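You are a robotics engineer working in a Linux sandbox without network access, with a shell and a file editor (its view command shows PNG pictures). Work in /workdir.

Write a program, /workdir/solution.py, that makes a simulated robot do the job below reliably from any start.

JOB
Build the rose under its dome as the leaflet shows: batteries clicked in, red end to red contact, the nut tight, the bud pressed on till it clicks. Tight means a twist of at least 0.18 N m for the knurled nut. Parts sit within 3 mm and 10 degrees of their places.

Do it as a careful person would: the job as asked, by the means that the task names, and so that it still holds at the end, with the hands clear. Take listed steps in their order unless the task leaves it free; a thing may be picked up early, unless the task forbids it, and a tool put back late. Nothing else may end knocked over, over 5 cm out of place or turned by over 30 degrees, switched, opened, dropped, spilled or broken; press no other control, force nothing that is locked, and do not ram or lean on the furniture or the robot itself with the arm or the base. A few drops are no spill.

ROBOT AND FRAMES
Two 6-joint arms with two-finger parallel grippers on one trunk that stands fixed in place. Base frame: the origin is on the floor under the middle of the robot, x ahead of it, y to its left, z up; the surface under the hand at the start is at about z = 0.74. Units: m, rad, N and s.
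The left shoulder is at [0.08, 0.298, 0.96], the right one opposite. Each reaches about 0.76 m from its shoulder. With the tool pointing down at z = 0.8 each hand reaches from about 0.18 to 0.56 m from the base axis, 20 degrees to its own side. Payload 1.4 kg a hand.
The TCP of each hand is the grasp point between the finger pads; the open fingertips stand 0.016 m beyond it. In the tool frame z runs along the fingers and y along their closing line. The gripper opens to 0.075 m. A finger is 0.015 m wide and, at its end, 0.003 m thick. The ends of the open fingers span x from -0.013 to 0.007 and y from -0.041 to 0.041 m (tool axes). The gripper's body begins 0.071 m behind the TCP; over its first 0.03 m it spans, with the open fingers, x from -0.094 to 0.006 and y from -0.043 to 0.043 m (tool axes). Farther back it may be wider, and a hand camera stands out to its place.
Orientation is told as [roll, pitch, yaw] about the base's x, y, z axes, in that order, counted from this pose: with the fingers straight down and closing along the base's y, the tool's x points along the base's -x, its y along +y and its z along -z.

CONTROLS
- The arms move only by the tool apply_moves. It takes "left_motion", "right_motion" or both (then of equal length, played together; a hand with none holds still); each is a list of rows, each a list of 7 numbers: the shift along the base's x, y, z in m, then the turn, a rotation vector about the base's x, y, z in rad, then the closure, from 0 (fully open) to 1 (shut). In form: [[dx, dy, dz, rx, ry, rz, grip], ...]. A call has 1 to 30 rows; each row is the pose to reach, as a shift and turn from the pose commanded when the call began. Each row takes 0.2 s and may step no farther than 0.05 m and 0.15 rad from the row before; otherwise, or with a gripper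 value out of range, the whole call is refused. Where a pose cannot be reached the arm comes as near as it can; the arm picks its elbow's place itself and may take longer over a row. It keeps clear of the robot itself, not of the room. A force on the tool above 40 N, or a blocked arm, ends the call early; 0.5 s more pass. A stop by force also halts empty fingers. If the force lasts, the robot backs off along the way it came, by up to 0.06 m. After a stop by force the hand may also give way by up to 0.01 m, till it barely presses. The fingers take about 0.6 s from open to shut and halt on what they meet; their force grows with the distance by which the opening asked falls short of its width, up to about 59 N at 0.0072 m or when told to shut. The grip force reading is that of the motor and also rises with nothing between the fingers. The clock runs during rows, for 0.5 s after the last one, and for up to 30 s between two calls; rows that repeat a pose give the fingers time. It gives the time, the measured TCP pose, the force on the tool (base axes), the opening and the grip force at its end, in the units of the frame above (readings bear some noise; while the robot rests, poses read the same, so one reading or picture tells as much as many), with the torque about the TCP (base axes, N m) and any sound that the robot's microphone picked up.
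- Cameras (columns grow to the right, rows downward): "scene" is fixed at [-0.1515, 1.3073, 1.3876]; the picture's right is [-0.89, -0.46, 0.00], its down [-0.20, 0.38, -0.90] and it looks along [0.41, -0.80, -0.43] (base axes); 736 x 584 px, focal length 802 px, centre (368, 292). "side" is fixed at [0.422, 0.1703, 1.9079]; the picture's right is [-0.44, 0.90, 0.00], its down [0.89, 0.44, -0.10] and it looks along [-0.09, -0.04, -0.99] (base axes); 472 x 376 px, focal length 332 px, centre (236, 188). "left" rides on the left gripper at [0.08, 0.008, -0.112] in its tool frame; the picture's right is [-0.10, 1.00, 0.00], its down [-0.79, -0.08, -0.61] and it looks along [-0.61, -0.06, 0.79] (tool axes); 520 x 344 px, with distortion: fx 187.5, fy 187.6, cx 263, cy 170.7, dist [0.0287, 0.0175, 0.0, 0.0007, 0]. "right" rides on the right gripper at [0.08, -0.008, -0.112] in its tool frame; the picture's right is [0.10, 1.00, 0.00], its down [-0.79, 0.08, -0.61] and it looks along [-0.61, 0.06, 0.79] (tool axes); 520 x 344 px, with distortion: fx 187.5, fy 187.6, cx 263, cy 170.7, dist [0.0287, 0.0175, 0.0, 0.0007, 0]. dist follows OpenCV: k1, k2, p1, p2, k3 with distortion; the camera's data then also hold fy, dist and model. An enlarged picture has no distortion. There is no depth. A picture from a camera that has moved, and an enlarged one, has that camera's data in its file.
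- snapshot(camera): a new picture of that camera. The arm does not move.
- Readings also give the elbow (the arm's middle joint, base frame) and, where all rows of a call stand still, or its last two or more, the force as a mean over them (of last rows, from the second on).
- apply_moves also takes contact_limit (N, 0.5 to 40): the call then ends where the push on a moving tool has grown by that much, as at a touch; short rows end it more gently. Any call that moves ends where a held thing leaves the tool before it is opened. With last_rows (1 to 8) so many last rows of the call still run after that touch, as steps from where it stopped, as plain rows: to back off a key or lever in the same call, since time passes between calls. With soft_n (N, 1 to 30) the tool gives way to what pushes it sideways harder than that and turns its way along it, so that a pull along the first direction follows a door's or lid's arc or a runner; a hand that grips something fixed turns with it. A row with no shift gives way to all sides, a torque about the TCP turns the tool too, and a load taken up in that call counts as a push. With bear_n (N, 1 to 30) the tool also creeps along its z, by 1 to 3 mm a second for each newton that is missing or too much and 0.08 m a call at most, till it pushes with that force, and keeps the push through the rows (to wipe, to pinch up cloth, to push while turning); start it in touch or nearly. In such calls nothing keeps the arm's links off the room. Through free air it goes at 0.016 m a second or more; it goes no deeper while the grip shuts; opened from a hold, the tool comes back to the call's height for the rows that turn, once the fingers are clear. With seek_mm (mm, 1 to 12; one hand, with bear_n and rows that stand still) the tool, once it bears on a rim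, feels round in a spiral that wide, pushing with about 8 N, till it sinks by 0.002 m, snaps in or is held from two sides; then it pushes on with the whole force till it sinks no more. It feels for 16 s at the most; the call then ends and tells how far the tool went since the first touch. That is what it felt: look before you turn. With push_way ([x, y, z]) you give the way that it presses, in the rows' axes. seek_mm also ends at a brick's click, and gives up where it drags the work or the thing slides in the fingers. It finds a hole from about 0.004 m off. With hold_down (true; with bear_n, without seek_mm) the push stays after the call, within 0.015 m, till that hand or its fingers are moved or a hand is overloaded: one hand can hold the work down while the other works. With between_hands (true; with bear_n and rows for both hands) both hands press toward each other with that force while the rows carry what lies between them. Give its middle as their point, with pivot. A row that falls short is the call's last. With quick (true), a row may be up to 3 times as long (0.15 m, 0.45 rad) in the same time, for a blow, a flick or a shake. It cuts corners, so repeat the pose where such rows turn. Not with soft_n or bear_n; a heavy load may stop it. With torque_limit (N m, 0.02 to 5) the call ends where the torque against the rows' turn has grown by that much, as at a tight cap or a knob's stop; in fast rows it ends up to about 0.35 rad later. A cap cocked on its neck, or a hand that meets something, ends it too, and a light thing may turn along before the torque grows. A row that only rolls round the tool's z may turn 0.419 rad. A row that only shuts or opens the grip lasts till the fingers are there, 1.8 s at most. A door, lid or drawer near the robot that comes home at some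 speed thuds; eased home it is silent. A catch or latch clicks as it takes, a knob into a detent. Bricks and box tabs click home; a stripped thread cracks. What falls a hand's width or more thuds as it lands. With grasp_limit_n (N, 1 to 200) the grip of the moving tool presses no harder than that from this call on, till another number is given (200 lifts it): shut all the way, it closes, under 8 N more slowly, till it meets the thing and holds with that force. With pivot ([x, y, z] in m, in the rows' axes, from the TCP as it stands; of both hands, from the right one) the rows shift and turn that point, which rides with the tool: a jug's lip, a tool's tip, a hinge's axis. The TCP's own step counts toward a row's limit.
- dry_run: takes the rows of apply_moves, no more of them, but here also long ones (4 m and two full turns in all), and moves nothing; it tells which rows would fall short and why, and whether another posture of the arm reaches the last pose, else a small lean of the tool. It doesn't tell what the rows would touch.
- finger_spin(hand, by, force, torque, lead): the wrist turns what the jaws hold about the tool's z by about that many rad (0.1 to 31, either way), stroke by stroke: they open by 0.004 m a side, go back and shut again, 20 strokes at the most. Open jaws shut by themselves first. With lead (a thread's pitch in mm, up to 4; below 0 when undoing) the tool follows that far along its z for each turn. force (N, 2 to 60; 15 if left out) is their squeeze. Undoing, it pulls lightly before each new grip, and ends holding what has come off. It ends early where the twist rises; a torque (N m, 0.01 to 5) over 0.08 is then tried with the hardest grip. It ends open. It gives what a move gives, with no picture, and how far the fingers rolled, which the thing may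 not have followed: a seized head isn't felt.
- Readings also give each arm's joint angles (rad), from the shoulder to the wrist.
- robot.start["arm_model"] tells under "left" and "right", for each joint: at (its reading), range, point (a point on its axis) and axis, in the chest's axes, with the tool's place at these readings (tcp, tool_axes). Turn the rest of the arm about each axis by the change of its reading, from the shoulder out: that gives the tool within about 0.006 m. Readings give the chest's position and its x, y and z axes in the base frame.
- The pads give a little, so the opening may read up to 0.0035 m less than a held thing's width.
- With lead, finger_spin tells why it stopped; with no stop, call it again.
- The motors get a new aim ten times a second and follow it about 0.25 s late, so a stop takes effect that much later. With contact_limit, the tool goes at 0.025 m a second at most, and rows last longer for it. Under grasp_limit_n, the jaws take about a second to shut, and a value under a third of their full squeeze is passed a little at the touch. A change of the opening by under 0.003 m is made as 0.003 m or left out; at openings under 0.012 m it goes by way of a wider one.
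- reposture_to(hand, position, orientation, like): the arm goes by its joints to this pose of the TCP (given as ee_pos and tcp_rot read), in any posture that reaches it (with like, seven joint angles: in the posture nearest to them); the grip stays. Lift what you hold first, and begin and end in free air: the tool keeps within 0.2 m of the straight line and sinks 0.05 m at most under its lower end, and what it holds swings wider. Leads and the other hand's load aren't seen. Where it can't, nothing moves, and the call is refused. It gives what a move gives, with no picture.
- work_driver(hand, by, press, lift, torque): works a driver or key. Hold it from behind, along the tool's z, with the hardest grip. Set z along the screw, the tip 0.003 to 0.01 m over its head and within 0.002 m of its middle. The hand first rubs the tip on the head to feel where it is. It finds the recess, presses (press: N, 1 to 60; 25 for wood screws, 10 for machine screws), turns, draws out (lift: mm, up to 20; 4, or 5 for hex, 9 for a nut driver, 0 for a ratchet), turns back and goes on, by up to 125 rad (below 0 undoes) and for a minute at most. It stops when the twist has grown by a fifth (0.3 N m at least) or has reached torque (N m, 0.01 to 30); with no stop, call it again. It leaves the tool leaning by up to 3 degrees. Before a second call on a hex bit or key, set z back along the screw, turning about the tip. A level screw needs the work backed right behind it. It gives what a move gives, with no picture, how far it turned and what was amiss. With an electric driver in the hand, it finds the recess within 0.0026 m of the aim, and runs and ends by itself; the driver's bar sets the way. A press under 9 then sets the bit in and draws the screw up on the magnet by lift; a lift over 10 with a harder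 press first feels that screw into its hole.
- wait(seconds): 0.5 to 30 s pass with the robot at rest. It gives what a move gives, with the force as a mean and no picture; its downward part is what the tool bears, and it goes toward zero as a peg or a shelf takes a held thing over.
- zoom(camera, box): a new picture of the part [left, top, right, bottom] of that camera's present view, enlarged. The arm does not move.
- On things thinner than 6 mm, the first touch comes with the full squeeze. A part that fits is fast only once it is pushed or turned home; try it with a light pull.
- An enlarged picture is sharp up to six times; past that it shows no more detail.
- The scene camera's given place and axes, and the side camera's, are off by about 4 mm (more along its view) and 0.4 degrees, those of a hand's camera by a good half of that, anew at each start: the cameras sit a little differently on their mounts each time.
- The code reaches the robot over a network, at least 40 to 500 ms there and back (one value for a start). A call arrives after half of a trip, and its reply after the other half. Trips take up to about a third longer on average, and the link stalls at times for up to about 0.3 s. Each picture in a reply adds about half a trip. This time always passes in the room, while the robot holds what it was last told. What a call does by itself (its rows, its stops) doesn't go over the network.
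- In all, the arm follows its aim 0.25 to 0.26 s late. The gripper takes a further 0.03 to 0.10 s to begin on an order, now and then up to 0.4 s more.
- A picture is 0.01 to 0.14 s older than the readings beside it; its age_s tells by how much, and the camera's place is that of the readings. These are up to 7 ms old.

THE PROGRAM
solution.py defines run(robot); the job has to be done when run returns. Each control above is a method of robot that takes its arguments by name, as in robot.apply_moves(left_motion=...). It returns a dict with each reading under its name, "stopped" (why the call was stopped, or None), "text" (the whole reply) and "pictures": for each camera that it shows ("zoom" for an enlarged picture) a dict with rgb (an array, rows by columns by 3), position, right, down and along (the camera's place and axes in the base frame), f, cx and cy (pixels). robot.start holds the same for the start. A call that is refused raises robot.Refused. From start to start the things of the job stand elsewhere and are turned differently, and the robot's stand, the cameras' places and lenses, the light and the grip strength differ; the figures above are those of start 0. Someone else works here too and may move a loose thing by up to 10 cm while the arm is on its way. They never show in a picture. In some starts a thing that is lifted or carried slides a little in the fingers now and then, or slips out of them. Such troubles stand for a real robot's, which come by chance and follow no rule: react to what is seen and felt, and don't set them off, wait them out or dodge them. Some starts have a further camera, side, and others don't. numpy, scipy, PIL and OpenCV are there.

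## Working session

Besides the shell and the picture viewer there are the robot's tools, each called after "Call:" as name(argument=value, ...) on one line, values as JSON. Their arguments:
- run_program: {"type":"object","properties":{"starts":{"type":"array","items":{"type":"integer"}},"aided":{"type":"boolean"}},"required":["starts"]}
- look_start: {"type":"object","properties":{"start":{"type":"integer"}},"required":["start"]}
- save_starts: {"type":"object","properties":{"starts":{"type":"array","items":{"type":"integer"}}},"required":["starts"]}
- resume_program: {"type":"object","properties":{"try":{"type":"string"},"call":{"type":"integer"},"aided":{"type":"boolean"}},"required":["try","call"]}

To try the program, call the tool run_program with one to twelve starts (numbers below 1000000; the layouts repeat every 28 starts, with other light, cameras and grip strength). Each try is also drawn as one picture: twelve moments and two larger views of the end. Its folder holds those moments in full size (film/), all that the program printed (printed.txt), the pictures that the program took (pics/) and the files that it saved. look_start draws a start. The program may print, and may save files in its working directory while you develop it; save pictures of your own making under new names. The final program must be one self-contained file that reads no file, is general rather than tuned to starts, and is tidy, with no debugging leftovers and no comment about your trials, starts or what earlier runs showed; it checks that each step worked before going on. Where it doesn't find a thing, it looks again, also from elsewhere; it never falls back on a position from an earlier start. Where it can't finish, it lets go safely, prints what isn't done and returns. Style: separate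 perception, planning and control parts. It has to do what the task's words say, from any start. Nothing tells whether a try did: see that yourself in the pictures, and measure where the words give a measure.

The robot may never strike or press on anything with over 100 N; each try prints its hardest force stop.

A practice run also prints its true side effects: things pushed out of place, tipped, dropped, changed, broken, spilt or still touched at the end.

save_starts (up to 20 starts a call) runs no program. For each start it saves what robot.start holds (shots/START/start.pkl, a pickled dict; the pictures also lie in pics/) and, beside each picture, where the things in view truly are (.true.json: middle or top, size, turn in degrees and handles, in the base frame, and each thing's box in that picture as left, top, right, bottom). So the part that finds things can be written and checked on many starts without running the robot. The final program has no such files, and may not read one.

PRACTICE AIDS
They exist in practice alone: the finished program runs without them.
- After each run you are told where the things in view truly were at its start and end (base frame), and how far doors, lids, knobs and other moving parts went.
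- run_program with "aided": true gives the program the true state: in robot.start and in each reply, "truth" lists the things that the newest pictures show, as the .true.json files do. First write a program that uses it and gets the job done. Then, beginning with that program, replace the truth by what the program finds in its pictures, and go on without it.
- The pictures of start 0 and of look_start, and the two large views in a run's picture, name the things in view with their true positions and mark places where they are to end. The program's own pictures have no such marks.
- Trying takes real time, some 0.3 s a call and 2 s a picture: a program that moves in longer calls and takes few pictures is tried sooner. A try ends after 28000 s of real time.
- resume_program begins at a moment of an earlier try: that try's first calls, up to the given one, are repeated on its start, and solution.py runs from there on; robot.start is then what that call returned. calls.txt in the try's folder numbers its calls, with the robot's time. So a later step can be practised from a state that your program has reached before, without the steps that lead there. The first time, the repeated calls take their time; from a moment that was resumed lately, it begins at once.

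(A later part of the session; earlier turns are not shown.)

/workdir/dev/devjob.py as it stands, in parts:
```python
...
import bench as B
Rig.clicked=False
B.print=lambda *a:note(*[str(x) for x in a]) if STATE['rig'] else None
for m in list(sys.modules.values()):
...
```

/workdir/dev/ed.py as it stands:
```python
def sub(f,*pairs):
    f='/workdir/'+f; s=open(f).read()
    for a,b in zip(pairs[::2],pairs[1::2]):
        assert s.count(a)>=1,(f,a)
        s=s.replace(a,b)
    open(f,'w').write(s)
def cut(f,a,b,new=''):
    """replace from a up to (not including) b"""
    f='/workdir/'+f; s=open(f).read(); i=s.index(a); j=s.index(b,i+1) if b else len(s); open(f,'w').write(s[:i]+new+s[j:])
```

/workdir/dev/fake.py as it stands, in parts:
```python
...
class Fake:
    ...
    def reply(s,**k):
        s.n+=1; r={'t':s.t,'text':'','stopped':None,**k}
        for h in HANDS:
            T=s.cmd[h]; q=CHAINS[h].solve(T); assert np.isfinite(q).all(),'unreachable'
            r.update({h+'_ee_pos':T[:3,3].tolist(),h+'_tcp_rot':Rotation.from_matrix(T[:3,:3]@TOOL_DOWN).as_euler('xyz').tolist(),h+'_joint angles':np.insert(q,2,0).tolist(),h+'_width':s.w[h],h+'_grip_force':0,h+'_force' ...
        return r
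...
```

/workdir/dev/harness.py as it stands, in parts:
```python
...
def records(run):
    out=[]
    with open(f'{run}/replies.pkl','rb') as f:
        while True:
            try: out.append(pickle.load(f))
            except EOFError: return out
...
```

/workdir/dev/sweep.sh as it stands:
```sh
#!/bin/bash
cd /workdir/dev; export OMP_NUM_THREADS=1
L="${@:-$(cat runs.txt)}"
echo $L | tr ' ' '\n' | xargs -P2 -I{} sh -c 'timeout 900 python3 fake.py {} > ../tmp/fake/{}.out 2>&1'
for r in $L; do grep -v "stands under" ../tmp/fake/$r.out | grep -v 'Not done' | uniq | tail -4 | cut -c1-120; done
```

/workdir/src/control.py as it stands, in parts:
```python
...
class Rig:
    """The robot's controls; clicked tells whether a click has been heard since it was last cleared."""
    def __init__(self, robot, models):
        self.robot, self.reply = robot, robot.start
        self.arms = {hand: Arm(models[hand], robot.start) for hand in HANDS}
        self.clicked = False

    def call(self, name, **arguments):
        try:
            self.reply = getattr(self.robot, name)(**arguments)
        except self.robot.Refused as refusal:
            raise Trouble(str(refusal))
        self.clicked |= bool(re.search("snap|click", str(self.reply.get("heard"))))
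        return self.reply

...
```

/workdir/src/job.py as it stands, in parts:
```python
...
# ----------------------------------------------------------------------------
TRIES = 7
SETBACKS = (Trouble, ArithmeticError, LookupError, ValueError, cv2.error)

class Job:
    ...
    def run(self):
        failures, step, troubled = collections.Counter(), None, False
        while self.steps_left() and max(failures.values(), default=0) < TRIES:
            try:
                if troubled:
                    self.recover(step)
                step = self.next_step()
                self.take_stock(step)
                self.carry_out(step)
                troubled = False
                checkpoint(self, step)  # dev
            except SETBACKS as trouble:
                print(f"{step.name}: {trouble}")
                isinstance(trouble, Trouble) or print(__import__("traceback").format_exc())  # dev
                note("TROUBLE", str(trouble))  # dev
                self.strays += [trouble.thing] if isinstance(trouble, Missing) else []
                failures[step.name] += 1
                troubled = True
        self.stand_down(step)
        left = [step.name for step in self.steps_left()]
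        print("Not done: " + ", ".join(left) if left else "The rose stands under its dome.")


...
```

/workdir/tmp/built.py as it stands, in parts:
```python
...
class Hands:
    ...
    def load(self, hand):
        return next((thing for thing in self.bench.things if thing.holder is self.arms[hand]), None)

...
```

```bash
cd /workdir && python3 - <<'E'
import sys; sys.path.insert(0,'dev')
from ed import *
sub('src/job.py','TRIES = 7\n','TRIES, MOST_SECONDS = 7, 3600\n',
 'max(failures.values(), default=0) < TRIES:','max(failures.values(), default=0) < TRIES and self.rig.reply["t"] < MOST_SECONDS:')
E
grep -n "MOST_SECONDS" src/job.py; sleep 500; cat tmp/sweep.out; ls -lt tmp/fake/*.out | head -5
```

```text
22:TRIES, MOST_SECONDS = 7, 3600
259:        while self.steps_left() and max(failures.values(), default=0) < TRIES and self.rig.reply["t"] < MOST_SECONDS:
011_start0 36s robot 543s
011_start1 33s robot 583s
  File "/workdir/src/job.py", line 259, in run
    while self.steps_left() and max(failures.values(), default=0) < TRIES and self.rig.reply["t"] < MOST_SECONDS:
                                                                              ~~~~~~~~~~~~~~^^^^^
KeyError: 't'
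  File "/workdir/src/job.py", line 259, in run
    while self.steps_left() and max(failures.values(), default=0) < TRIES and self.rig.reply["t"] < MOST_SECONDS:
                                                                              ~~~~~~~~~~~~~~^^^^^
KeyError: 't'
  File "/workdir/src/job.py", line 259, in run
    while self.steps_left() and max(failures.values(), default=0) < TRIES and self.rig.reply["t"] < MOST_SECONDS:
                                                                              ~~~~~~~~~~~~~~^^^^^
KeyError: 't'
  File "/workdir/src/job.py", line 259, in run
    while self.steps_left() and max(failures.values(), default=0) < TRIES and self.rig.reply["t"] < MOST_SECONDS:
                                                                              ~~~~~~~~~~~~~~^^^^^
KeyError: 't'
  File "/workdir/src/job.py", line 259, in run
    while self.steps_left() and max(failures.values(), default=0) < TRIES and self.rig.reply["t"] < MOST_SECONDS:
                                                                              ~~~~~~~~~~~~~~^^^^^
KeyError: 't'
  File "/workdir/src/job.py", line 259, in run
    while self.steps_left() and max(failures.values(), default=0) < TRIES and self.rig.reply["t"] < MOST_SECONDS:
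                                                                              ~~~~~~~~~~~~~~^^^^^
KeyError: 't'
  File "/workdir/src/job.py", line 259, in run
    while self.steps_left() and max(failures.values(), default=0) < TRIES and self.rig.reply["t"] < MOST_SECONDS:
                                                                              ~~~~~~~~~~~~~~^^^^^
KeyError: 't'
  File "/workdir/src/job.py", line 259, in run
    while self.steps_left() and max(failures.values(), default=0) < TRIES and self.rig.reply["t"] < MOST_SECONDS:
                                                                              ~~~~~~~~~~~~~~^^^^^
KeyError: 't'
  File "/workdir/src/job.py", line 259, in run
    while self.steps_left() and max(failures.values(), default=0) < TRIES and self.rig.reply["t"] < MOST_SECONDS:
                                                                              ~~~~~~~~~~~~~~^^^^^
KeyError: 't'
  File "/workdir/src/job.py", line 259, in run
    while self.steps_left() and max(failures.values(), default=0) < TRIES and self.rig.reply["t"] < MOST_SECONDS:
                                                                              ~~~~~~~~~~~~~~^^^^^
KeyError: 't'
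  File "/workdir/src/job.py", line 259, in run
    while self.steps_left() and max(failures.values(), default=0) < TRIES and self.rig.reply["t"] < MOST_SECONDS:
                                                                              ~~~~~~~~~~~~~~^^^^^
KeyError: 't'
  File "/workdir/src/job.py", line 259, in run
    while self.steps_left() and max(failures.values(), default=0) < TRIES and self.rig.reply["t"] < MOST_SECONDS:
                                                                              ~~~~~~~~~~~~~~^^^^^
KeyError: 't'
  File "/workdir/src/job.py", line 259, in run
    while self.steps_left() and max(failures.values(), default=0) < TRIES and self.rig.reply["t"] < MOST_SECONDS:
                                                                              ~~~~~~~~~~~~~~^^^^^
KeyError: 't'
  File "/workdir/src/job.py", line 259, in run
    while self.steps_left() and max(failures.values(), default=0) < TRIES and self.rig.reply["t"] < MOST_SECONDS:
                                                                              ~~~~~~~~~~~~~~^^^^^
KeyError: 't'
  File "/workdir/src/job.py", line 259, in run
    while self.steps_left() and max(failures.values(), default=0) < TRIES and self.rig.reply["t"] < MOST_SECONDS:
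                                                                              ~~~~~~~~~~~~~~^^^^^
KeyError: 't'
  File "/workdir/src/job.py", line 259, in run
    while self.steps_left() and max(failures.values(), default=0) < TRIES and self.rig.reply["t"] < MOST_SECONDS:
                                                                              ~~~~~~~~~~~~~~^^^^^
KeyError: 't'
  File "/workdir/src/job.py", line 259, in run
    while self.steps_left() and max(failures.values(), default=0) < TRIES and self.rig.reply["t"] < MOST_SECONDS:
                                                                              ~~~~~~~~~~~~~~^^^^^
KeyError: 't'
  File "/workdir/src/job.py", line 259, in run
    while self.steps_left() and max(failures.values(), default=0) < TRIES and self.rig.reply["t"] < MOST_SECONDS:
                                                                              ~~~~~~~~~~~~~~^^^^^
KeyError: 't'
  File "/workdir/src/job.py", line 259, in run
    while self.steps_left() and max(failures.values(), default=0) < TRIES and self.rig.reply["t"] < MOST_SECONDS:
                                                                              ~~~~~~~~~~~~~~^^^^^
KeyError: 't'
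  File "/workdir/src/job.py", line 259, in run
    while self.steps_left() and max(failures.values(), default=0) < TRIES and self.rig.reply["t"] < MOST_SECONDS:
                                                                              ~~~~~~~~~~~~~~^^^^^
KeyError: 't'
  File "/workdir/src/job.py", line 259, in run
    while self.steps_left() and max(failures.values(), default=0) < TRIES and self.rig.reply["t"] < MOST_SECONDS:
                                                                              ~~~~~~~~~~~~~~^^^^^
KeyError: 't'
  File "/workdir/src/job.py", line 259, in run
    while self.steps_left() and max(failures.values(), default=0) < TRIES and self.rig.reply["t"] < MOST_SECONDS:
                                                                              ~~~~~~~~~~~~~~^^^^^
KeyError: 't'
  File "/workdir/src/job.py", line 259, in run
    while self.steps_left() and max(failures.values(), default=0) < TRIES and self.rig.reply["t"] < MOST_SECONDS:
                                                                              ~~~~~~~~~~~~~~^^^^^
KeyError: 't'
  File "/workdir/src/job.py", line 259, in run
    while self.steps_left() and max(failures.values(), default=0) < TRIES and self.rig.reply["t"] < MOST_SECONDS:
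                                                                              ~~~~~~~~~~~~~~^^^^^
KeyError: 't'
-rw-r--r-- 1 agent agent  587 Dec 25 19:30 tmp/fake/029_start26.out
-rw-r--r-- 1 agent agent  587 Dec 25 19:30 tmp/fake/029_start25.out
-rw-r--r-- 1 agent agent  587 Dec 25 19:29 tmp/fake/029_start24.out
-rw-r--r-- 1 agent agent  587 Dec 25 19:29 tmp/fake/029_start23.out
-rw-r--r-- 1 agent agent  587 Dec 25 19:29 tmp/fake/028_start22.out
```

```bash
cd /workdir && cat dev/harness.py | cut -c1-250; python3 - <<'E'
import pickle,glob
s=pickle.load(open(glob.glob('shots/*/start.pkl')[0],'rb')); print([k for k in s])
E
```

```text
"""dev: record and replay"""
import sys; sys.path.insert(0,'/workdir/src')
import pickle,time,os,glob,cv2,traceback
import numpy as np
np.set_printoptions(precision=4,suppress=True,linewidth=200)
import copyreg,shapes,colours
copyreg.pickle(shapes.Kind,lambda k:k.name.upper().replace(' ','_'))
copyreg.pickle(colours.Palette,lambda p:(colours.Palette,(p.tint,)))
def strip(r): return {k:({c:{a:b for a,b in p.items() if a!='rgb'} for c,p in v.items()} if k=='pictures' else v) for k,v in r.items()}
class Recorder:
    def __init__(s,robot,first=0):
        s.r=robot; s.start=robot.start; s.Refused=robot.Refused; s.n=first; s.t=0; s.f=open('replies.pkl','wb'); pickle.dump((first,'start',{},strip(robot.start)),s.f)
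    def __getattr__(s,name):
        if name.startswith('__'): raise AttributeError(name)
        def call(**kw):
            try: r=getattr(s.r,name)(**kw)
            except s.Refused as e:
                s.n+=1; pickle.dump((s.n,name,kw,{'refused':str(e)}),s.f); s.f.flush(); raise
            s.n+=1; s.t=r.get('t',s.t); pickle.dump((s.n,name,kw,strip(r)),s.f); s.f.flush(); return r
        return call
def records(run):
    out=[]
    with open(f'{run}/replies.pkl','rb') as f:
        while True:
            try: out.append(pickle.load(f))
            except EOFError: return out
def path_of(run): return run if run.startswith('/') else sorted(glob.glob(f'/workdir/runs/{run}*'))[-1]
def picture_files(run,log):
    calls=[n for n,name,kw,r in log[1:] if r.get('pictures')]
    files=sorted((f for f in glob.glob(run+'/pics/*.png') if not os.path.basename(f).startswith('000_')),key=lambda f:int(os.path.basename(f).split('_')[0]))
    if len(files)!=len(calls): print('pictures',len(files),'calls',len(calls))
    return dict(zip(calls[::-1],files[::-1]))
class End(BaseException): pass
class Replay:
    class Refused(Exception): pass
    def __init__(s,run,after=None):
        s.t=0; s.run=path_of(run); s.log=records(s.run); s.files=picture_files(s.run,s.log); s.i=0 if after is None else after-s.log[0][0]; s.n=s.log[s.i][0]; s.start=s.full(s.log[s.i]); s.base=s.log[0][0]
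    def full(s,rec):
        n,name,kw,r=rec
        for c,p in (r.get('pictures') or {}).items():
            f=s.files.get(n,f'{s.run}/pics/000_{c}.png')
            if os.path.exists(f): r={**r,'pictures':{**r['pictures'],c:{**p,'rgb':cv2.imread(f)[:,:,::-1].copy()}}}
        return r
    def __getattr__(s,name):
        if name.startswith('__'): raise AttributeError(name)
        def call(**kw):
            s.i+=1
            if s.i>=len(s.log): raise End('end of record')
            rec=s.log[s.i]; s.n=rec[0]
            if rec[1]!=name or rec[2].get('camera')!=kw.get('camera'): raise End(f'call {rec[0]}: recorded {rec[1]} {rec[2].get("camera")}, asked {name} {kw.get("camera")}')
            if 'refused' in rec[3]: raise s.Refused(rec[3]['refused'])
            return s.full(rec)
        return call
['stopped', 'text', 't', 'left_ee_pos', 'left_tcp_rot', 'left_force', 'left_torque', 'left_width', 'left_grip_force', 'left_joint angles', 'left_elbow', 'right_ee_pos', 'right_tcp_rot', 'right_force', 'right_torque', 'right_width', 'right_grip_force', 'right_joint angles', 'right_elbow', 'chest position', 'chest axes', 'pictures', 'arm_model']
```

```bash
cd /workdir && python3 - <<'E'
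import sys; sys.path.insert(0,'dev')
from ed import *
from harness import records
print({name:('t' in r) for n,name,kw,r in records('runs/036_start45')})
sub('src/job.py','self.rig.reply["t"] < MOST_SECONDS','self.rig.time < MOST_SECONDS')
sub('src/control.py','        self.clicked = False\n\n    def call','        self.clicked, self.time = False, 0.0\n\n    def call',
 '        self.clicked |= bool(','        self.time = self.reply.get("t", self.time)\n        self.clicked |= bool(')
sub('dev/devjob.py','Rig.clicked=False\n','Rig.clicked=False; Rig.time=0.\n')
E
export OMP_NUM_THREADS=1; (nohup dev/sweep.sh > tmp/sweep.out 2>&1 &) ; sleep 560; cat tmp/sweep.out
```

```text
{'start': True, 'apply_moves': True, 'reposture_to': True, 'snapshot': False, 'zoom': False}
011_start0 34s robot 543s
011_start1 32s robot 583s
024_start2 35s robot 501s
012_start3 32s robot 543s
024_start4 37s robot 508s
025_start5 30s robot 518s
025_start6 60s robot 584s
012_start7 39s robot 589s
012_start8 34s robot 553s
026_start9 51s robot 588s
026_start10 48s robot 573s
012_start11 31s robot 510s
027_start13 38s robot 559s
012_start14 37s robot 506s
012_start15 53s robot 570s
027_start16 47s robot 597s
027_start17 40s robot 550s
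027_start18 52s robot 514s
028_start19 64s robot 623s
028_start20 32s robot 545s
028_start21 38s robot 537s
028_start22 38s robot 528s
029_start23 38s robot 604s
029_start24 37s robot 533s
029_start25 36s robot 536s
029_start26 41s robot 540s
```

Call:
run_program(starts=[52,53,54,55,67,101,75,56])

```text
start 52: the program ran to its end; ended at 1192 s after 771 calls; force stops 0; side effects: none; picture: runs/040_start52/film.png
truly, at the start (base frame, m): dome base middle [0.469, -0.15, 0.767], turned -81.0 degrees; battery cover middle [0.337, -0.394, 0.747], turned -106.0 degrees; rose stem middle [0.488, -0.015, 0.799], turned -90.0 degrees; rose leaf middle [0.403, 0.188, 0.757], turned -124.0 degrees; rose leaf middle [0.292, -0.002, 0.745], turned 35.0 degrees; rose leaf middle [0.327, -0.18, 0.745], turned 27.0 degrees; rose calyx middle [0.409, 0.084, 0.761], turned -179.0 degrees; outer petal middle [0.533, 0.28, 0.744], turned -107.0 degrees; outer petal middle [0.352, 0.322, 0.744], turned -158.0 degrees; outer petal middle [0.657, 0.204, 0.744], turned -51.0 degrees; outer petal middle [0.603, -0.021, 0.744], turned 82.0 degrees; large petal ring middle [0.356, 0.278, 0.76], turned -8.0 degrees; small petal ring middle [0.464, 0.289, 0.757], turned 38.0 degrees; clear dome middle [0.584, -0.499, 0.831], turned 18.0 degrees; battery middle [0.616, -0.387, 0.747], turned 11.0 degrees; battery middle [0.556, -0.331, 0.747], turned -63.0 degrees
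truly, at the end (base frame, m): dome base middle [0.469, -0.15, 0.767], turned -81.0 degrees; battery cover middle [0.469, -0.15, 0.777], turned 10.0 degrees; rose stem middle [0.47, -0.149, 0.826], turned -81.0 degrees; rose leaf middle [0.448, -0.153, 0.805], turned -172.0 degrees; rose leaf middle [0.467, -0.128, 0.819], turned 98.0 degrees; rose leaf middle [0.473, -0.171, 0.833], turned -81.0 degrees; rose calyx middle [0.47, -0.149, 0.845], turned -172.0 degrees; outer petal middle [0.466, -0.121, 0.869], turned 98.0 degrees; outer petal middle [0.497, -0.145, 0.869], turned 8.0 degrees; outer petal middle [0.473, -0.177, 0.869], turned -82.0 degrees; outer petal middle [0.442, -0.154, 0.869], turned -172.0 degrees; large petal ring middle [0.47, -0.149, 0.875], turned -150.0 degrees; small petal ring middle [0.47, -0.149, 0.882], turned 88.0 degrees; clear dome middle [0.47, -0.149, 0.861], turned 63.0 degrees; battery middle [0.441, -0.155, 0.761], turned -81.0 degrees; battery middle [0.498, -0.146, 0.761], turned -81.0 degrees
The rose stands under its dome.

start 53: the program ran to its end; ended at 1016 s after 776 calls; force stops 0; side effects: none; picture: runs/040_start53/film.png
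truly, at the start (base frame, m): dome base middle [0.458, -0.109, 0.767], turned -91.0 degrees; battery cover middle [0.296, -0.419, 0.747], turned 147.0 degrees; rose stem middle [0.488, 0.035, 0.799], turned -90.0 degrees; rose leaf middle [0.436, 0.118, 0.745], turned -95.0 degrees; rose leaf middle [0.315, -0.092, 0.745], turned 174.0 degrees; rose leaf middle [0.342, 0.048, 0.757], turned -128.0 degrees; rose calyx middle [0.504, 0.347, 0.75], turned 85.0 degrees; outer petal middle [0.643, 0.331, 0.744], turned -33.0 degrees; outer petal middle [0.575, 0.128, 0.76], turned 173.0 degrees; outer petal middle [0.595, 0.277, 0.744], turned -60.0 degrees; outer petal middle [0.685, -0.068, 0.744], turned -179.0 degrees; large petal ring middle [0.424, 0.336, 0.76], turned -72.0 degrees; small petal ring middle [0.531, 0.035, 0.773], turned 157.0 degrees; clear dome middle [0.57, -0.33, 0.831], turned 156.0 degrees; battery middle [0.318, -0.174, 0.747], turned -12.0 degrees; battery middle [0.447, -0.26, 0.747], turned -30.0 degrees
truly, at the end (base frame, m): dome base middle [0.458, -0.109, 0.767], turned -91.0 degrees; battery cover middle [0.458, -0.109, 0.777], turned -154.0 degrees; rose stem middle [0.458, -0.109, 0.826], turned -93.0 degrees; rose leaf middle [0.458, -0.13, 0.833], turned -92.0 degrees; rose leaf middle [0.459, -0.087, 0.819], turned 88.0 degrees; rose leaf middle [0.437, -0.108, 0.805], turned 178.0 degrees; rose calyx middle [0.459, -0.108, 0.845], turned -3.0 degrees; outer petal middle [0.461, -0.08, 0.869], turned 87.0 degrees; outer petal middle [0.457, -0.136, 0.869], turned -93.0 degrees; outer petal middle [0.487, -0.11, 0.869], turned -3.0 degrees; outer petal middle [0.431, -0.106, 0.869], turned 177.0 degrees; large petal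 ring middle [0.458, -0.109, 0.875], turned -145.0 degrees; small petal ring middle [0.459, -0.108, 0.882], turned -171.0 degrees; clear dome middle [0.458, -0.108, 0.861], turned 133.0 degrees; battery middle [0.487, -0.109, 0.761], turned -91.0 degrees; battery middle [0.429, -0.108, 0.761], turned -92.0 degrees
front battery: the battery is not where it was
front petal: the fingers missed the petal
front petal: stopped in row 4 (right hand): the held thing left the tool; the commanded pose is now the measured one
front petal: the petal is not where it was
The rose stands under its dome.

start 54: the program ran to its end; ended at 993 s after 759 calls; force stops 0; side effects: none; picture: runs/040_start54/film.png
truly, at the start (base frame, m): dome base middle [0.512, -0.344, 0.767], turned 178.0 degrees; battery cover middle [0.354, -0.653, 0.747], turned 91.0 degrees; rose stem middle [0.492, -0.184, 0.799], turned -89.0 degrees; rose leaf middle [0.393, -0.02, 0.752], turned 10.0 degrees; rose leaf middle [0.264, 0.032, 0.75], turned 45.0 degrees; rose leaf middle [0.286, -0.172, 0.752], turned -156.0 degrees; rose calyx middle [0.37, 0.042, 0.761], turned -114.0 degrees; outer petal middle [0.545, 0.055, 0.76], turned -156.0 degrees; outer petal middle [0.646, 0.117, 0.744], turned 158.0 degrees; outer petal middle [0.573, 0.183, 0.744], turned -141.0 degrees; outer petal middle [0.368, -0.229, 0.744], turned -127.0 degrees; large petal ring middle [0.64, -0.026, 0.76], turned -120.0 degrees; small petal ring middle [0.629, -0.186, 0.757], turned 70.0 degrees; clear dome middle [0.564, -0.626, 0.831], turned 167.0 degrees; battery middle [0.455, -0.538, 0.747], turned -101.0 degrees; battery middle [0.381, -0.354, 0.747], turned 45.0 degrees
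truly, at the end (base frame, m): dome base middle [0.512, -0.344, 0.767], turned 178.0 degrees; battery cover middle [0.511, -0.344, 0.777], turned 2.0 degrees; rose stem middle [0.512, -0.345, 0.826], turned -92.0 degrees; rose leaf middle [0.534, -0.345, 0.819], turned -2.0 degrees; rose leaf middle [0.491, -0.344, 0.833], turned 178.0 degrees; rose leaf middle [0.513, -0.323, 0.805], turned 87.0 degrees; rose calyx middle [0.512, -0.345, 0.845], turned 178.0 degrees; outer petal middle [0.512, -0.373, 0.869], turned -92.0 degrees; outer petal middle [0.484, -0.344, 0.869], turned 178.0 degrees; outer petal middle [0.54, -0.346, 0.869], turned -2.0 degrees; outer petal middle [0.513, -0.317, 0.869], turned 88.0 degrees; large petal ring middle [0.513, -0.345, 0.875], turned -85.0 degrees; small petal ring middle [0.513, -0.345, 0.882], turned 57.0 degrees; clear dome middle [0.511, -0.343, 0.861], turned -172.0 degrees; battery middle [0.513, -0.315, 0.761], turned 178.0 degrees; battery middle [0.511, -0.373, 0.761], turned 178.0 degrees
The rose stands under its dome.

start 55: the program ran to its end; ended at 921 s after 742 calls; force stops 0; side effects: none; picture: runs/040_start55/film.png
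truly, at the start (base frame, m): dome base middle [0.472, -0.209, 0.767], turned 164.0 degrees; battery cover middle [0.373, -0.514, 0.747], turned -125.0 degrees; rose stem middle [0.498, -0.047, 0.799], turned -97.0 degrees; rose leaf middle [0.272, 0.189, 0.745], turned 120.0 degrees; rose leaf middle [0.288, -0.148, 0.745], turned 105.0 degrees; rose leaf middle [0.413, -0.048, 0.752], turned 5.0 degrees; rose calyx middle [0.311, 0.022, 0.761], turned 172.0 degrees; outer petal middle [0.752, 0.124, 0.744], turned 155.0 degrees; outer petal middle [0.434, 0.278, 0.744], turned -34.0 degrees; outer petal middle [0.293, 0.258, 0.744], turned 0.0 degrees; outer petal middle [0.557, -0.331, 0.744], turned -44.0 degrees; large petal ring middle [0.603, 0.241, 0.76], turned 179.0 degrees; small petal ring middle [0.329, -0.235, 0.757], turned -62.0 degrees; clear dome middle [0.574, -0.525, 0.831], turned 115.0 degrees; battery middle [0.462, -0.375, 0.747], turned -152.0 degrees; battery middle [0.274, -0.303, 0.747], turned -99.0 degrees
truly, at the end (base frame, m): dome base middle [0.472, -0.209, 0.767], turned 164.0 degrees; battery cover middle [0.472, -0.21, 0.777], turned 161.0 degrees; rose stem middle [0.472, -0.209, 0.826], turned 164.0 degrees; rose leaf middle [0.478, -0.188, 0.805], turned 74.0 degrees; rose leaf middle [0.492, -0.215, 0.819], turned -16.0 degrees; rose leaf middle [0.451, -0.203, 0.833], turned 164.0 degrees; rose calyx middle [0.472, -0.209, 0.845], turned 76.0 degrees; outer petal middle [0.444, -0.203, 0.869], turned 166.0 degrees; outer petal middle [0.499, -0.215, 0.869], turned -14.0 degrees; outer petal middle [0.464, -0.236, 0.869], turned -104.0 degrees; outer petal middle [0.478, -0.182, 0.869], turned 76.0 degrees; large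 petal ring middle [0.472, -0.209, 0.875], turned 162.0 degrees; small petal ring middle [0.472, -0.209, 0.882], turned -71.0 degrees; clear dome middle [0.471, -0.21, 0.861], turned 90.0 degrees; battery middle [0.48, -0.181, 0.761], turned 164.0 degrees; battery middle [0.464, -0.237, 0.761], turned 164.0 degrees
The rose stands under its dome.

start 67: the program crashed; ended at 1229 s after 786 calls; force stops 0; side effects: none; picture: runs/040_start67/film.png
truly, at the start (base frame, m): dome base middle [0.465, -0.126, 0.767], turned 4.0 degrees; battery cover middle [0.342, -0.435, 0.747], turned 102.0 degrees; rose stem middle [0.488, 0.035, 0.799], turned -90.0 degrees; rose leaf middle [0.322, 0.075, 0.757], turned -97.0 degrees; rose leaf middle [0.268, 0.176, 0.75], turned -9.0 degrees; rose leaf middle [0.325, -0.048, 0.745], turned -9.0 degrees; rose calyx middle [0.412, 0.075, 0.752], turned -130.0 degrees; outer petal middle [0.593, 0.388, 0.744], turned -43.0 degrees; outer petal middle [0.785, 0.286, 0.744], turned -130.0 degrees; outer petal middle [0.603, 0.022, 0.744], turned -43.0 degrees; outer petal middle [0.625, -0.298, 0.744], turned 105.0 degrees; large petal ring middle [0.423, 0.338, 0.76], turned 112.0 degrees; small petal ring middle [0.624, 0.173, 0.757], turned 85.0 degrees; clear dome middle [0.499, -0.383, 0.831], turned 6.0 degrees; battery middle [0.44, 0.005, 0.747], turned 94.0 degrees; battery middle [0.629, -0.158, 0.747], turned -157.0 degrees
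truly, at the end (base frame, m): dome base middle [0.465, -0.126, 0.767], turned 4.0 degrees; battery cover middle [0.465, -0.126, 0.777], turned -29.0 degrees; rose stem middle [0.464, -0.125, 0.826], turned -86.0 degrees; rose leaf middle [0.486, -0.123, 0.833], turned 4.0 degrees; rose leaf middle [0.443, -0.126, 0.819], turned -176.0 degrees; rose leaf middle [0.466, -0.147, 0.805], turned -86.0 degrees; rose calyx middle [0.464, -0.124, 0.845], turned -176.0 degrees; outer petal middle [0.492, -0.122, 0.87], turned 4.0 degrees; outer petal middle [0.436, -0.127, 0.869], turned -176.0 degrees; outer petal middle [0.465, -0.152, 0.869], turned -86.0 degrees; outer petal middle [0.462, -0.096, 0.869], turned 94.0 degrees; large petal ring middle [0.463, -0.124, 0.875], turned 133.0 degrees; small petal ring middle [0.463, -0.124, 0.882], turned 68.0 degrees; clear dome middle [0.585, -0.258, 0.831], turned -31.0 degrees; battery middle [0.463, -0.097, 0.761], turned 4.0 degrees; battery middle [0.467, -0.155, 0.761], turned 4.0 degrees
back petal: the petal is not where it was
back petal: the fingers missed the petal
small ring: it is not in its seat
Traceback (most recent call last):
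  File "solution.py", line 4, in run
    begin(robot).run()
    ~~~~~~~~~~~~~~~~^^
  File "/workdir/src/job.py", line 265, in run
    self.carry_out(step)
    ~~~~~~~~~~~~~~^^^^^^
  File "/workdir/src/job.py", line 223, in carry_out
    thing, move = self.fetch(step)
                  ~~~~~~~~~~^^^^^^
  File "/workdir/src/job.py", line 127, in fetch
    self.hands.set_down(thing, move)
    ~~~~~~~~~~~~~~~~~~~^^^^^^^^^^^^^
  File "/workdir/src/skills.py", line 247, in set_down
    self.reach(arm.hand, shifted(goal, LIFT * UP))
               ^^^^^^^^
AttributeError: 'NoneType' object has no attribute 'hand'

start 101: the program ran to its end; ended at 726 s after 474 calls; force stops 0; side effects: none; picture: runs/040_start101/film.png
truly, at the start (base frame, m): dome base middle [0.456, -0.109, 0.767], turned -88.0 degrees; battery cover middle [0.377, -0.409, 0.747], turned -96.0 degrees; rose stem middle [0.475, 0.033, 0.799], turned -91.0 degrees; rose leaf middle [0.416, 0.209, 0.75], turned -131.0 degrees; rose leaf middle [0.288, 0.152, 0.75], turned 13.0 degrees; rose leaf middle [0.315, -0.105, 0.751], turned 155.0 degrees; rose calyx middle [0.271, 0.032, 0.75], turned -128.0 degrees; outer petal middle [0.605, 0.277, 0.744], turned -83.0 degrees; outer petal middle [0.544, 0.307, 0.744], turned 109.0 degrees; outer petal middle [0.366, 0.342, 0.744], turned -22.0 degrees; outer petal middle [0.551, -0.242, 0.744], turned 52.0 degrees; large petal ring middle [0.596, 0.025, 0.76], turned 29.0 degrees; small petal ring middle [0.59, 0.3, 0.757], turned 105.0 degrees; clear dome middle [0.54, -0.445, 0.831], turned 65.0 degrees; battery middle [0.502, -0.233, 0.747], turned -173.0 degrees; battery middle [0.301, -0.035, 0.747], turned -8.0 degrees
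truly, at the end (base frame, m): dome base middle [0.456, -0.11, 0.767], turned -89.0 degrees; battery cover middle [0.456, -0.109, 0.777], turned -35.0 degrees; rose stem middle [0.456, -0.11, 0.826], turned -89.0 degrees; rose leaf middle [0.416, 0.209, 0.75], turned -131.0 degrees; rose leaf middle [0.288, 0.152, 0.75], turned 13.0 degrees; rose leaf middle [0.59, -0.333, 0.749], turned -157.0 degrees; rose calyx middle [0.271, 0.032, 0.75], turned -128.0 degrees; outer petal middle [0.605, 0.277, 0.744], turned -83.0 degrees; outer petal middle [0.544, 0.307, 0.744], turned 109.0 degrees; outer petal middle [0.366, 0.342, 0.744], turned -22.0 degrees; outer petal middle [0.551, -0.242, 0.744], turned 52.0 degrees; large petal ring middle [0.596, 0.025, 0.76], turned 29.0 degrees; small petal ring middle [0.59, 0.3, 0.757], turned 105.0 degrees; clear dome middle [0.54, -0.445, 0.831], turned 65.0 degrees; battery middle [0.485, -0.109, 0.761], turned -89.0 degrees; battery middle [0.427, -0.11, 0.761], turned -89.0 degrees
front battery: something is in the way of the left hand
front battery: something is in the way of the left hand
front battery: something is in the way of the left hand
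front battery: something is in the way of the left hand
nut: something is in the way of the left hand
front leaf: something is in the way of the left hand
front leaf: something is in the way of the left hand
front leaf: something is in the way of the left hand
front leaf: something is in the way of the left hand
front leaf: something is in the way of the left hand
front leaf: something is in the way of the left hand
front leaf: something is in the way of the left hand
Not done: front leaf, left leaf, right leaf, calyx, right petal, back petal, left petal, front petal, large ring, small ring, bud, dome

start 75: the program crashed; ended at 1024 s after 656 calls; force stops 0; side effects: none; picture: runs/040_start75/film.png
truly, at the start (base frame, m): dome base middle [0.461, -0.204, 0.767], turned -93.0 degrees; battery cover middle [0.373, -0.516, 0.747], turned 12.0 degrees; rose stem middle [0.485, -0.081, 0.799], turned -85.0 degrees; rose leaf middle [0.285, -0.147, 0.745], turned -168.0 degrees; rose leaf middle [0.433, 0.073, 0.749], turned 93.0 degrees; rose leaf middle [0.621, -0.054, 0.745], turned -95.0 degrees; rose calyx middle [0.644, 0.198, 0.75], turned -21.0 degrees; outer petal middle [0.71, 0.027, 0.744], turned 172.0 degrees; outer petal middle [0.704, 0.144, 0.744], turned -98.0 degrees; outer petal middle [0.567, 0.185, 0.744], turned 120.0 degrees; outer petal middle [0.515, -0.28, 0.744], turned -100.0 degrees; large petal ring middle [0.49, 0.112, 0.776], turned 101.0 degrees; small petal ring middle [0.509, 0.222, 0.757], turned 167.0 degrees; clear dome middle [0.571, -0.512, 0.831], turned 16.0 degrees; battery middle [0.617, -0.192, 0.747], turned 55.0 degrees; battery middle [0.457, -0.394, 0.747], turned -35.0 degrees
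truly, at the end (base frame, m): dome base middle [0.461, -0.204, 0.767], turned -94.0 degrees; battery cover middle [0.462, -0.203, 0.777], turned 113.0 degrees; rose stem middle [0.461, -0.203, 0.826], turned -94.0 degrees; rose leaf middle [0.44, -0.202, 0.805], turned 176.0 degrees; rose leaf middle [0.46, -0.225, 0.833], turned -94.0 degrees; rose leaf middle [0.463, -0.182, 0.819], turned 86.0 degrees; rose calyx middle [0.461, -0.203, 0.845], turned -3.0 degrees; outer petal middle [0.612, -0.099, 0.748], turned 78.0 degrees; outer petal middle [0.461, -0.231, 0.869], turned -93.0 degrees; outer petal middle [0.49, -0.204, 0.869], turned -3.0 degrees; outer petal middle [0.463, -0.175, 0.869], turned 87.0 degrees; large petal ring middle [0.318, -0.158, 0.76], turned -172.0 degrees; small petal ring middle [0.509, 0.222, 0.757], turned 167.0 degrees; clear dome middle [0.571, -0.512, 0.831], turned 16.0 degrees; battery middle [0.432, -0.201, 0.761], turned -94.0 degrees; battery middle [0.49, -0.206, 0.761], turned -95.0 degrees
back battery: the battery is not where it was
left leaf: something is in the way of the left hand
front petal: stopped in row 8 (left hand): the held thing left the tool; the commanded pose is now the measured one
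front petal: the petal is not where it was
Traceback (most recent call last):
  File "solution.py", line 4, in run
    begin(robot).run()
    ~~~~~~~~~~~~~~~~^^
  File "/workdir/src/job.py", line 265, in run
    self.carry_out(step)
    ~~~~~~~~~~~~~~^^^^^^
  File "/workdir/src/job.py", line 223, in carry_out
    thing, move = self.fetch(step)
                  ~~~~~~~~~~^^^^^^
  File "/workdir/src/job.py", line 127, in fetch
    self.hands.set_down(thing, move)
    ~~~~~~~~~~~~~~~~~~~^^^^^^^^^^^^^
  File "/workdir/src/skills.py", line 247, in set_down
    self.reach(arm.hand, shifted(goal, LIFT * UP))
               ^^^^^^^^
AttributeError: 'NoneType' object has no attribute 'hand'

start 56: the program ran to its end; ended at 1088 s after 757 calls; force stops 0; side effects: none; picture: runs/040_start56/film.png
truly, at the start (base frame, m): dome base middle [0.435, 0.11, 0.767], turned -95.0 degrees; battery cover middle [0.331, -0.187, 0.747], turned 110.0 degrees; rose stem middle [0.445, 0.286, 0.799], turned -89.0 degrees; rose leaf middle [0.224, 0.495, 0.745], turned -115.0 degrees; rose leaf middle [0.272, 0.208, 0.745], turned 107.0 degrees; rose leaf middle [0.27, 0.378, 0.755], turned -164.0 degrees; rose calyx middle [0.313, 0.496, 0.761], turned -114.0 degrees; outer petal middle [0.62, 0.534, 0.744], turned 78.0 degrees; outer petal middle [0.391, 0.445, 0.744], turned -83.0 degrees; outer petal middle [0.612, 0.494, 0.744], turned -141.0 degrees; outer petal middle [0.291, 0.068, 0.744], turned 89.0 degrees; large petal ring middle [0.289, 0.586, 0.76], turned 100.0 degrees; small petal ring middle [0.564, 0.14, 0.757], turned -157.0 degrees; clear dome middle [0.51, -0.219, 0.831], turned -50.0 degrees; battery middle [0.546, 0.022, 0.747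], turned -74.0 degrees; battery middle [0.505, -0.085, 0.747], turned 146.0 degrees
truly, at the end (base frame, m): dome base middle [0.435, 0.11, 0.767], turned -95.0 degrees; battery cover middle [0.434, 0.11, 0.777], turned -180.0 degrees; rose stem middle [0.435, 0.11, 0.826], turned -95.0 degrees; rose leaf middle [0.413, 0.112, 0.805], turned 175.0 degrees; rose leaf middle [0.433, 0.088, 0.833], turned -95.0 degrees; rose leaf middle [0.437, 0.131, 0.819], turned 85.0 degrees; rose calyx middle [0.434, 0.11, 0.845], turned 85.0 degrees; outer petal middle [0.432, 0.082, 0.869], turned -95.0 degrees; outer petal middle [0.462, 0.108, 0.869], turned -5.0 degrees; outer petal middle [0.406, 0.112, 0.869], turned 175.0 degrees; outer petal middle [0.437, 0.138, 0.869], turned 85.0 degrees; large petal ring middle [0.435, 0.11, 0.875], turned 18.0 degrees; small petal ring middle [0.434, 0.11, 0.882], turned 160.0 degrees; clear dome middle [0.435, 0.111, 0.861], turned -34.0 degrees; battery middle [0.464, 0.107, 0.761], turned -95.0 degrees; battery middle [0.406, 0.112, 0.762], turned -95.0 degrees
back petal: the fingers missed the petal
back petal: the fingers missed the petal
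The rose stands under its dome.
```

```bash
cd /workdir; grep -v "^\[[0-9]*\] \(turned\|found\)" runs/040_start101/notes.txt | cut -c1-170 | head -150
```

```text
[104] PLAN back battery right 1.6 37.2 w 14.0 None
[107] before pick battery 0.69 d[0.4 0.8 -0.4 0deg] ri/sc
[108] at grasp [-2.7 0. -1.4] elbow 1.96
[110] at grasp [-0.2 -1.2 -0.2] elbow 1.95
[111] shut 12.6 50.8
[114] hold battery 0.78 d[0.7 -0.4 0.2 0deg] ri/sc
[114] seat 0.8 36.9 0.0
[118] aim battery 0.66 d[0.0 0.3 -0.1 1deg] base 0.64 d[0.2 0.5 -0.0 0deg] all 0.64 ri/sc
[118] hover [ 0.3 -2.2 18.6]
[121] lowered [0. 0. 0.] [ 0.8 -0.4 14.4] [ 1.2 -1.1 12.2] 12.0
[123] pushed [ 3. -2.4 11.9] False
[126] aim battery 0.67 d[0.2 -0.0 -0.2 1deg] base 0.66 d[-0.1 0.1 -0.0 0deg] all 0.66 ri/sc
[130] lowered [-0.3 0.3 0. ] [-0. -0.5 14.5] [0. 0.1 7.5] 12.0
[132] snap 16 [ 486.4 -115.4 773.6] True 76.0
[137] raw [-0.1 -0.1 -0.2]
[137] CHECK battery 0.79 d[-0.1 -0.1 -0.2 0deg] base 0.65 d[0.0 -0.5 -0.0 0deg] [-0.1 -0.1 -0.2] 0 ri/sc/si
[137] ===== back battery t=144
[138] PLAN front battery left 0.5 12.7 w 14.0 None
[140] regain right [0.4 0.3 -0.3 0deg] True
[143] before pick battery 0.79 d[-0.2 -0.7 -0.2 0deg] le/sc
[144] at grasp [-3.7 2.5 6.5] elbow 1.71
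[146] TROUBLE something is in the way of the left hand
[147] PLAN front battery left 1.3 12.6 w 14.0 None
[150] before pick battery 0.79 d[0.5 0.5 0.3 0deg] le/sc
[151] at grasp [-2.1 1.5 8.9] elbow 1.71
[153] TROUBLE something is in the way of the left hand
[154] PLAN front battery left 0.2 2.4 w 51.1 makeshift None
[157] before pick battery 0.83 d[-0.6 -0.4 -0.5 0deg] le/sc
[158] at grasp [-0.6 1.4 7.8] elbow 1.47
[160] TROUBLE something is in the way of the left hand
[161] PLAN front battery right 0.3 8.1 w 51.0 makeshift None
[165] before pick battery 0.78 d[0.7 0.6 0.7 0deg] ri/sc
[166] at grasp [-0.2 -0.7 1.2] elbow 1.52
[167] shut 49.7 51.0
[170] hold battery 0.83 d[-0.7 -0.2 -0.8 1deg] ri/sc
[170] stage [360.1 -34.9 747.1]
[174] PLAN front battery left 0.5 13.0 w 14.0 None
[178] before pick battery 0.78 d[0.0 0.6 -0.2 2deg] le/sc
[179] at grasp [-3.6 1.6 6.6] elbow 1.52
[181] TROUBLE something is in the way of the left hand
[182] PLAN front battery right 0.5 13.4 w 14.0 None
[186] before pick battery 0.73 d[0.6 0.7 0.3 0deg] ri/sc
[187] at grasp [-0.3 0.6 0.9] elbow 1.70
[188] shut 12.6 50.7
[191] hold battery 0.69 d[-0.5 -0.3 0.1 1deg] ri/sc
[191] seat 0.2 19.6 0.0
[195] aim battery 0.77 d[0.0 0.0 0.0 0deg] base 0.72 d[0.1 0.9 0.1 0deg] all 0.72 ri/sc
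[195] hover [ 1.4 -2.9 16.3]
[198] aim battery 0.76 d[0.0 -0.0 0.0 0deg] base 0.72 d[0.1 -0.3 0.0 0deg] all 0.72 ri/sc
[198] hover [ 0.4 -2.5 16.5]
[201] lowered [0. 0. 0.] [-0.2 -0.3 15. ] [-0.6 0.2 7.2] 12.0
[203] snap 16 [ 424.1 -112.3 777.8] True 76.0
[207] raw [-0.1 -0.2 -0.3]
[207] CHECK battery 0.79 d[-0.1 -0.2 -0.3 1deg] base 0.69 d[-0.2 -0.3 0.0 0deg] [-0.1 -0.2 -0.3] 1 ri/sc
[207] ===== front battery t=263
[208] PLAN cover right 0.2 1.0 w 32.0 None
[210] regain right [1.1 -0.6 0.7 0deg] True
[213] before pick cover 0.88 d[0.2 0.8 0.8 0deg] ri/sc
[214] at grasp [-0.6 -1.5 0.6] elbow 1.88
[215] shut 31.0 50.6
[218] hold cover 0.88 d[0.3 -0.4 -0.8 1deg] ri/sc
[218] seat 0.0 1.6 0.0
[223] aim cover 0.81 d[0.1 0.1 -0.2 0deg] base 0.62 d[0.2 -0.8 0.0 0deg] all 0.64 ri/sc/si
[223] hover [-0.8 -1.9 28.1]
[225] lowered [0. 0. 0.] [-0.2 -0.7 26.1] [-0.4 -0.5 15.7] 24.0
[226] down [0.3 0.1 0. ] 0.0
[231] raw [ 0.2 -0.6 0. ]
[231] CHECK cover 0.78 d[0.2 -0.6 0.0 0deg] base 0.67 d[-0.2 0.0 -0.1 0deg] [ 0.2 -0.6 0. ] 0 ri/sc/si
[231] ===== cover t=292
[232] PLAN nut left 4.4 15.1 w 31.0 None
[236] before pick nut 0.83 d[-0.4 -0.1 -0.3 2deg] le/sc
[237] at grasp [-1.6 -1. 9.3] elbow 1.29
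[239] TROUBLE something is in the way of the left hand
[240] PLAN nut right 0.7 1.1 w 31.0 None
[244] before pick nut 0.79 d[1.0 1.1 0.4 0deg] ri/sc
[245] at grasp [-0.6 -1.6 1.1] elbow 1.94
[246] shut 29.2 50.6
[249] hold nut 0.86 d[0.2 -0.3 -0.7 0deg] ri/sc
[249] seat 0.0 1.3 0.0
[253] aim nut 0.84 d[0.0 0.0 -0.0 0deg] base 0.77 d[-0.0 1.0 0.0 0deg] all 0.78 ri/sc
[253] hover [ 0.4 -2.5 15.2]
[255] lowered [0. 0. 0.] [ 0.5 0.2 11.7] [-0.5 -0.2 4.8] 9.4
[259] raw [0.1 0.1 4.6]
[259] CHECK nut 0.80 d[0.1 0.1 -0.1 0deg] base 0.78 d[-0.1 0.3 -0.0 0deg] [0.1 0.1 0. ] 0 ri/sc
[259] stroke right 230.0 6.0
[262] nut nut 0.80 d[-0.3 -0.2 0.1 0deg] base 0.73 d[-0.1 -0.0 0.0 0deg] [-0.2 -0.1 49.4] ri/sc
[262] hole 0.09 1.05 0.22
[262] spin -0
[266] idle 0.01 0.01 0.05
[270] swung 230 twist 0.02
[275] nut nut 0.81 d[-0.3 -0.0 -0.8 0deg] base 0.72 d[0.7 -1.8 -0.1 0deg] [-0.4 -0.2 48.6] ri/sc
[275] hole 0.01 0.84 0.50
[275] spin 2
[280] swung 230 twist 0.00
[285] nut nut 0.81 d[-0.0 -0.0 -0.9 0deg] base 0.69 d[0.2 -0.4 -0.1 0deg] [-0.5 -0.2 47.6] ri/sc
[285] hole 0.01 0.76 0.38
[285] spin -1
[290] swung 230 twist -0.02
[295] nut nut 0.80 d[-0.0 0.0 -1.0 0deg] base 0.68 d[-0.0 0.1 -0.1 0deg] [-0.5 -0.2 46.7] ri/sc
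[295] hole 0.01 0.76 0.37
[295] spin -1
[300] swung 222 twist 0.04
[305] nut nut 0.78 d[0.0 -0.1 -0.9 0deg] base 0.69 d[0.1 0.1 -0.1 0deg] [-0.4 -0.2 45.7] ri/sc
[305] hole 0.01 0.76 0.37
[305] spin -1
[356] nut nut 0.79 d[0.0 -0.0 -0.8 0deg] base 0.70 d[0.1 0.3 -0.0 0deg] [-0.4 -0.3 45. ] ri/sc
[356] hole 0.01 0.76 0.39
[356] spin -1
[366] nut nut 0.81 d[0.2 0.1 -0.2 0deg] base 0.71 d[-0.8 0.9 0.0 0deg] [-0.2 -0.2 44.8] ri/sc
[366] hole 0.02 0.79 0.40
[366] spin -1
[366] ===== nut t=527
[367] moved leaf 146.8 0.1
[370] regain right [-0.1 -1.4 -0.3 0deg] True
[384] refit leaf -0.07
[384] [ 0.3268 -0.0807] [('leaf', 0.6), ('leaf', 0.59), ('leaf', 0.57), ('leaf', 0.44), ('leaf', 0.4)]
[384] [ 0.3379 -0.0834] [('leaf', 0.6), ('leaf', 0.56), ('leaf', 0.47), ('leaf', 0.46), ('leaf', 0.39)]
[384] PLAN stem right 0.4 25.0 w 6.0 None
[387] before pick stem 0.91 d[-0.1 0.2 0.3 3deg] ri/sc
[388] at grasp [0.4 0.4 1.5] elbow 0.78
[389] shut 5.0 50.9
[392] hold stem 0.88 d[0.1 -0.4 -0.0 0deg] ri/sc
[392] seat 0.1 24.9 0.0
[396] aim stem 0.90 d[0.2 0.1 -0.4 1deg] base 0.73 d[-0.9 1.1 0.1 0deg] all 0.79 ri/sc
[396] hover [-0.2 0.3 28.4]
[398] lowered [0. 0. 0.] [ 0.3 0.6 28. ] [-0. 0. 15.7] 24.0
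[399] down [0.8 0.5 0.6] 0.0
[403] raw [0.2 0. 0.3]
[403] CHECK stem 0.91 d[0.2 0.0 0.3 0deg] base 0.77 d[0.1 -0.3 0.1 0deg] [0.2 0. 0.3] 0 ri/sc
[403] ===== stem t=590
[404] PLAN front leaf left 2.8 35.7 w 14.0 None
[407] before pick leaf 0.87 d[0.3 -0.3 0.7 1deg] le/sc
[409] at grasp [-2.7 1.7 7.6] elbow 2.15
[411] TROUBLE something is in the way of the left hand
[412] PLAN front leaf left 3.1 36.0 w 14.0 None
[415] before pick leaf 0.87 d[-0.0 -0.1 -0.1 0deg] le/sc
[416] at grasp [-2.8 1.1 7.7] elbow 2.15
[418] TROUBLE something is in the way of the left hand
[419] PLAN front leaf left 0.3 9.2 w 14.4 makeshift None
[422] before pick leaf 0.84 d[-0.6 0.2 -0.9 0deg] le/sc
[423] at grasp [-1. 0.3 8.7] elbow 1.46
[425] TROUBLE something is in the way of the left hand
[426] PLAN front leaf left 0.5 16.8 w 14.2 makeshift None
[429] before pick leaf 0.87 d[0.4 -0.4 0.6 0deg] le/sc
[430] at grasp [-1.4 0.1 8.7] elbow 1.96
[432] TROUBLE something is in the way of the left hand
[433] PLAN front leaf left 4.2 6.5 w 14.0 None
[436] before pick leaf 0.88 d[0.3 -1.2 0.2 2deg] le/sc
[437] at grasp [-2.5 0.2 8.7] elbow 2.27
[439] TROUBLE something is in the way of the left hand
```

```bash
cd /workdir && cat dev/calls.py | cut -c1-200; python3 dev/calls.py 040_start101 138 162 | cut -c1-220; grep -n "regain\|reposture" runs/040_start101/calls.txt | head -20
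```

```text
from harness import *
run,a,b=sys.argv[1],int(sys.argv[2]),int(sys.argv[3])
for n,name,kw,r in records(path_of(run)):
    if a<=n<=b and name=='apply_moves' and 'refused' not in r:
        h='left' if 'left_motion' in kw else 'right'
        print(n,h[0],len(kw[h+'_motion']),'t%.0f'%r['t'],np.round(np.array(kw[h+'_motion'][-1][:3])*1e3).astype(int),np.round(np.array(r[h+'_ee_pos'])*1e3,1),'F',r[h+'_force'],'w%.1f'%(1e3*r[h+'_width
139 r 19 t151 [-267 -228  330] [ 227.6 -373.1 1147.7] F [0.8, 0.0, 0.2] w17.6  
141 l 17 t156 [  32 -428 -360] [280.7 -50.2 810. ] F [0.0, -0.9, 1.7] w28.1  
144 l 6 t158 [ 11   0 -44] [287.1 -48.5 771. ] F [-2.6, 0.3, 1.7] w28.1  
145 l 4 t160 [-3 -8 34] [285.3 -51.8 792.5] F [0.4, -0.8, -1.0] w28.1  
146 l 4 t162 [-9  4 22] [278.4 -49.3 816.3] F [1.1, -0.3, -1.8] w28.1  
148 l 4 t164 [  4   6 -12] [280.3 -46.4 815.1] F [-0.4, 0.3, 1.0] w28.1  
151 l 7 t167 [  8  -2 -43] [290.2 -48.2 773.9] F [-0.4, -1.1, 0.4] w28.1  
152 l 4 t169 [-2 -8 34] [286.2 -49.2 792.3] F [0.5, -0.6, -2.0] w28.1  
153 l 5 t170 [-8  3 30] [279.  -49.2 824. ] F [0.5, 0.7, -1.5] w28.1  
155 l 14 t176 [  8  -2 -20] [289.9 -51.3 814.8] F [-2.3, 2.7, 0.4] w65.2  
158 l 7 t179 [  1   4 -48] [290.4 -50.6 769.1] F [-0.4, -1.2, 0.7] w65.2  
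159 l 4 t180 [ 4 -7 35] [291.1 -52.1 791.1] F [0.7, -1.3, -1.7] w65.2  
160 l 5 t182 [-2  1 34] [289.2 -50.8 824.3] F [1.3, -0.1, -0.3] w65.2  
162 l 19 t188 [-35 440 342] [ 258.   386.2 1177.3] F [1.5, 0.0, 2.6] w65.2  
2:2 3.6 s reposture_to
7:7 5.8 s reposture_to
140:140 151.9 s reposture_to
210:210 267.4 s reposture_to
370:370 537.1 s reposture_to
```

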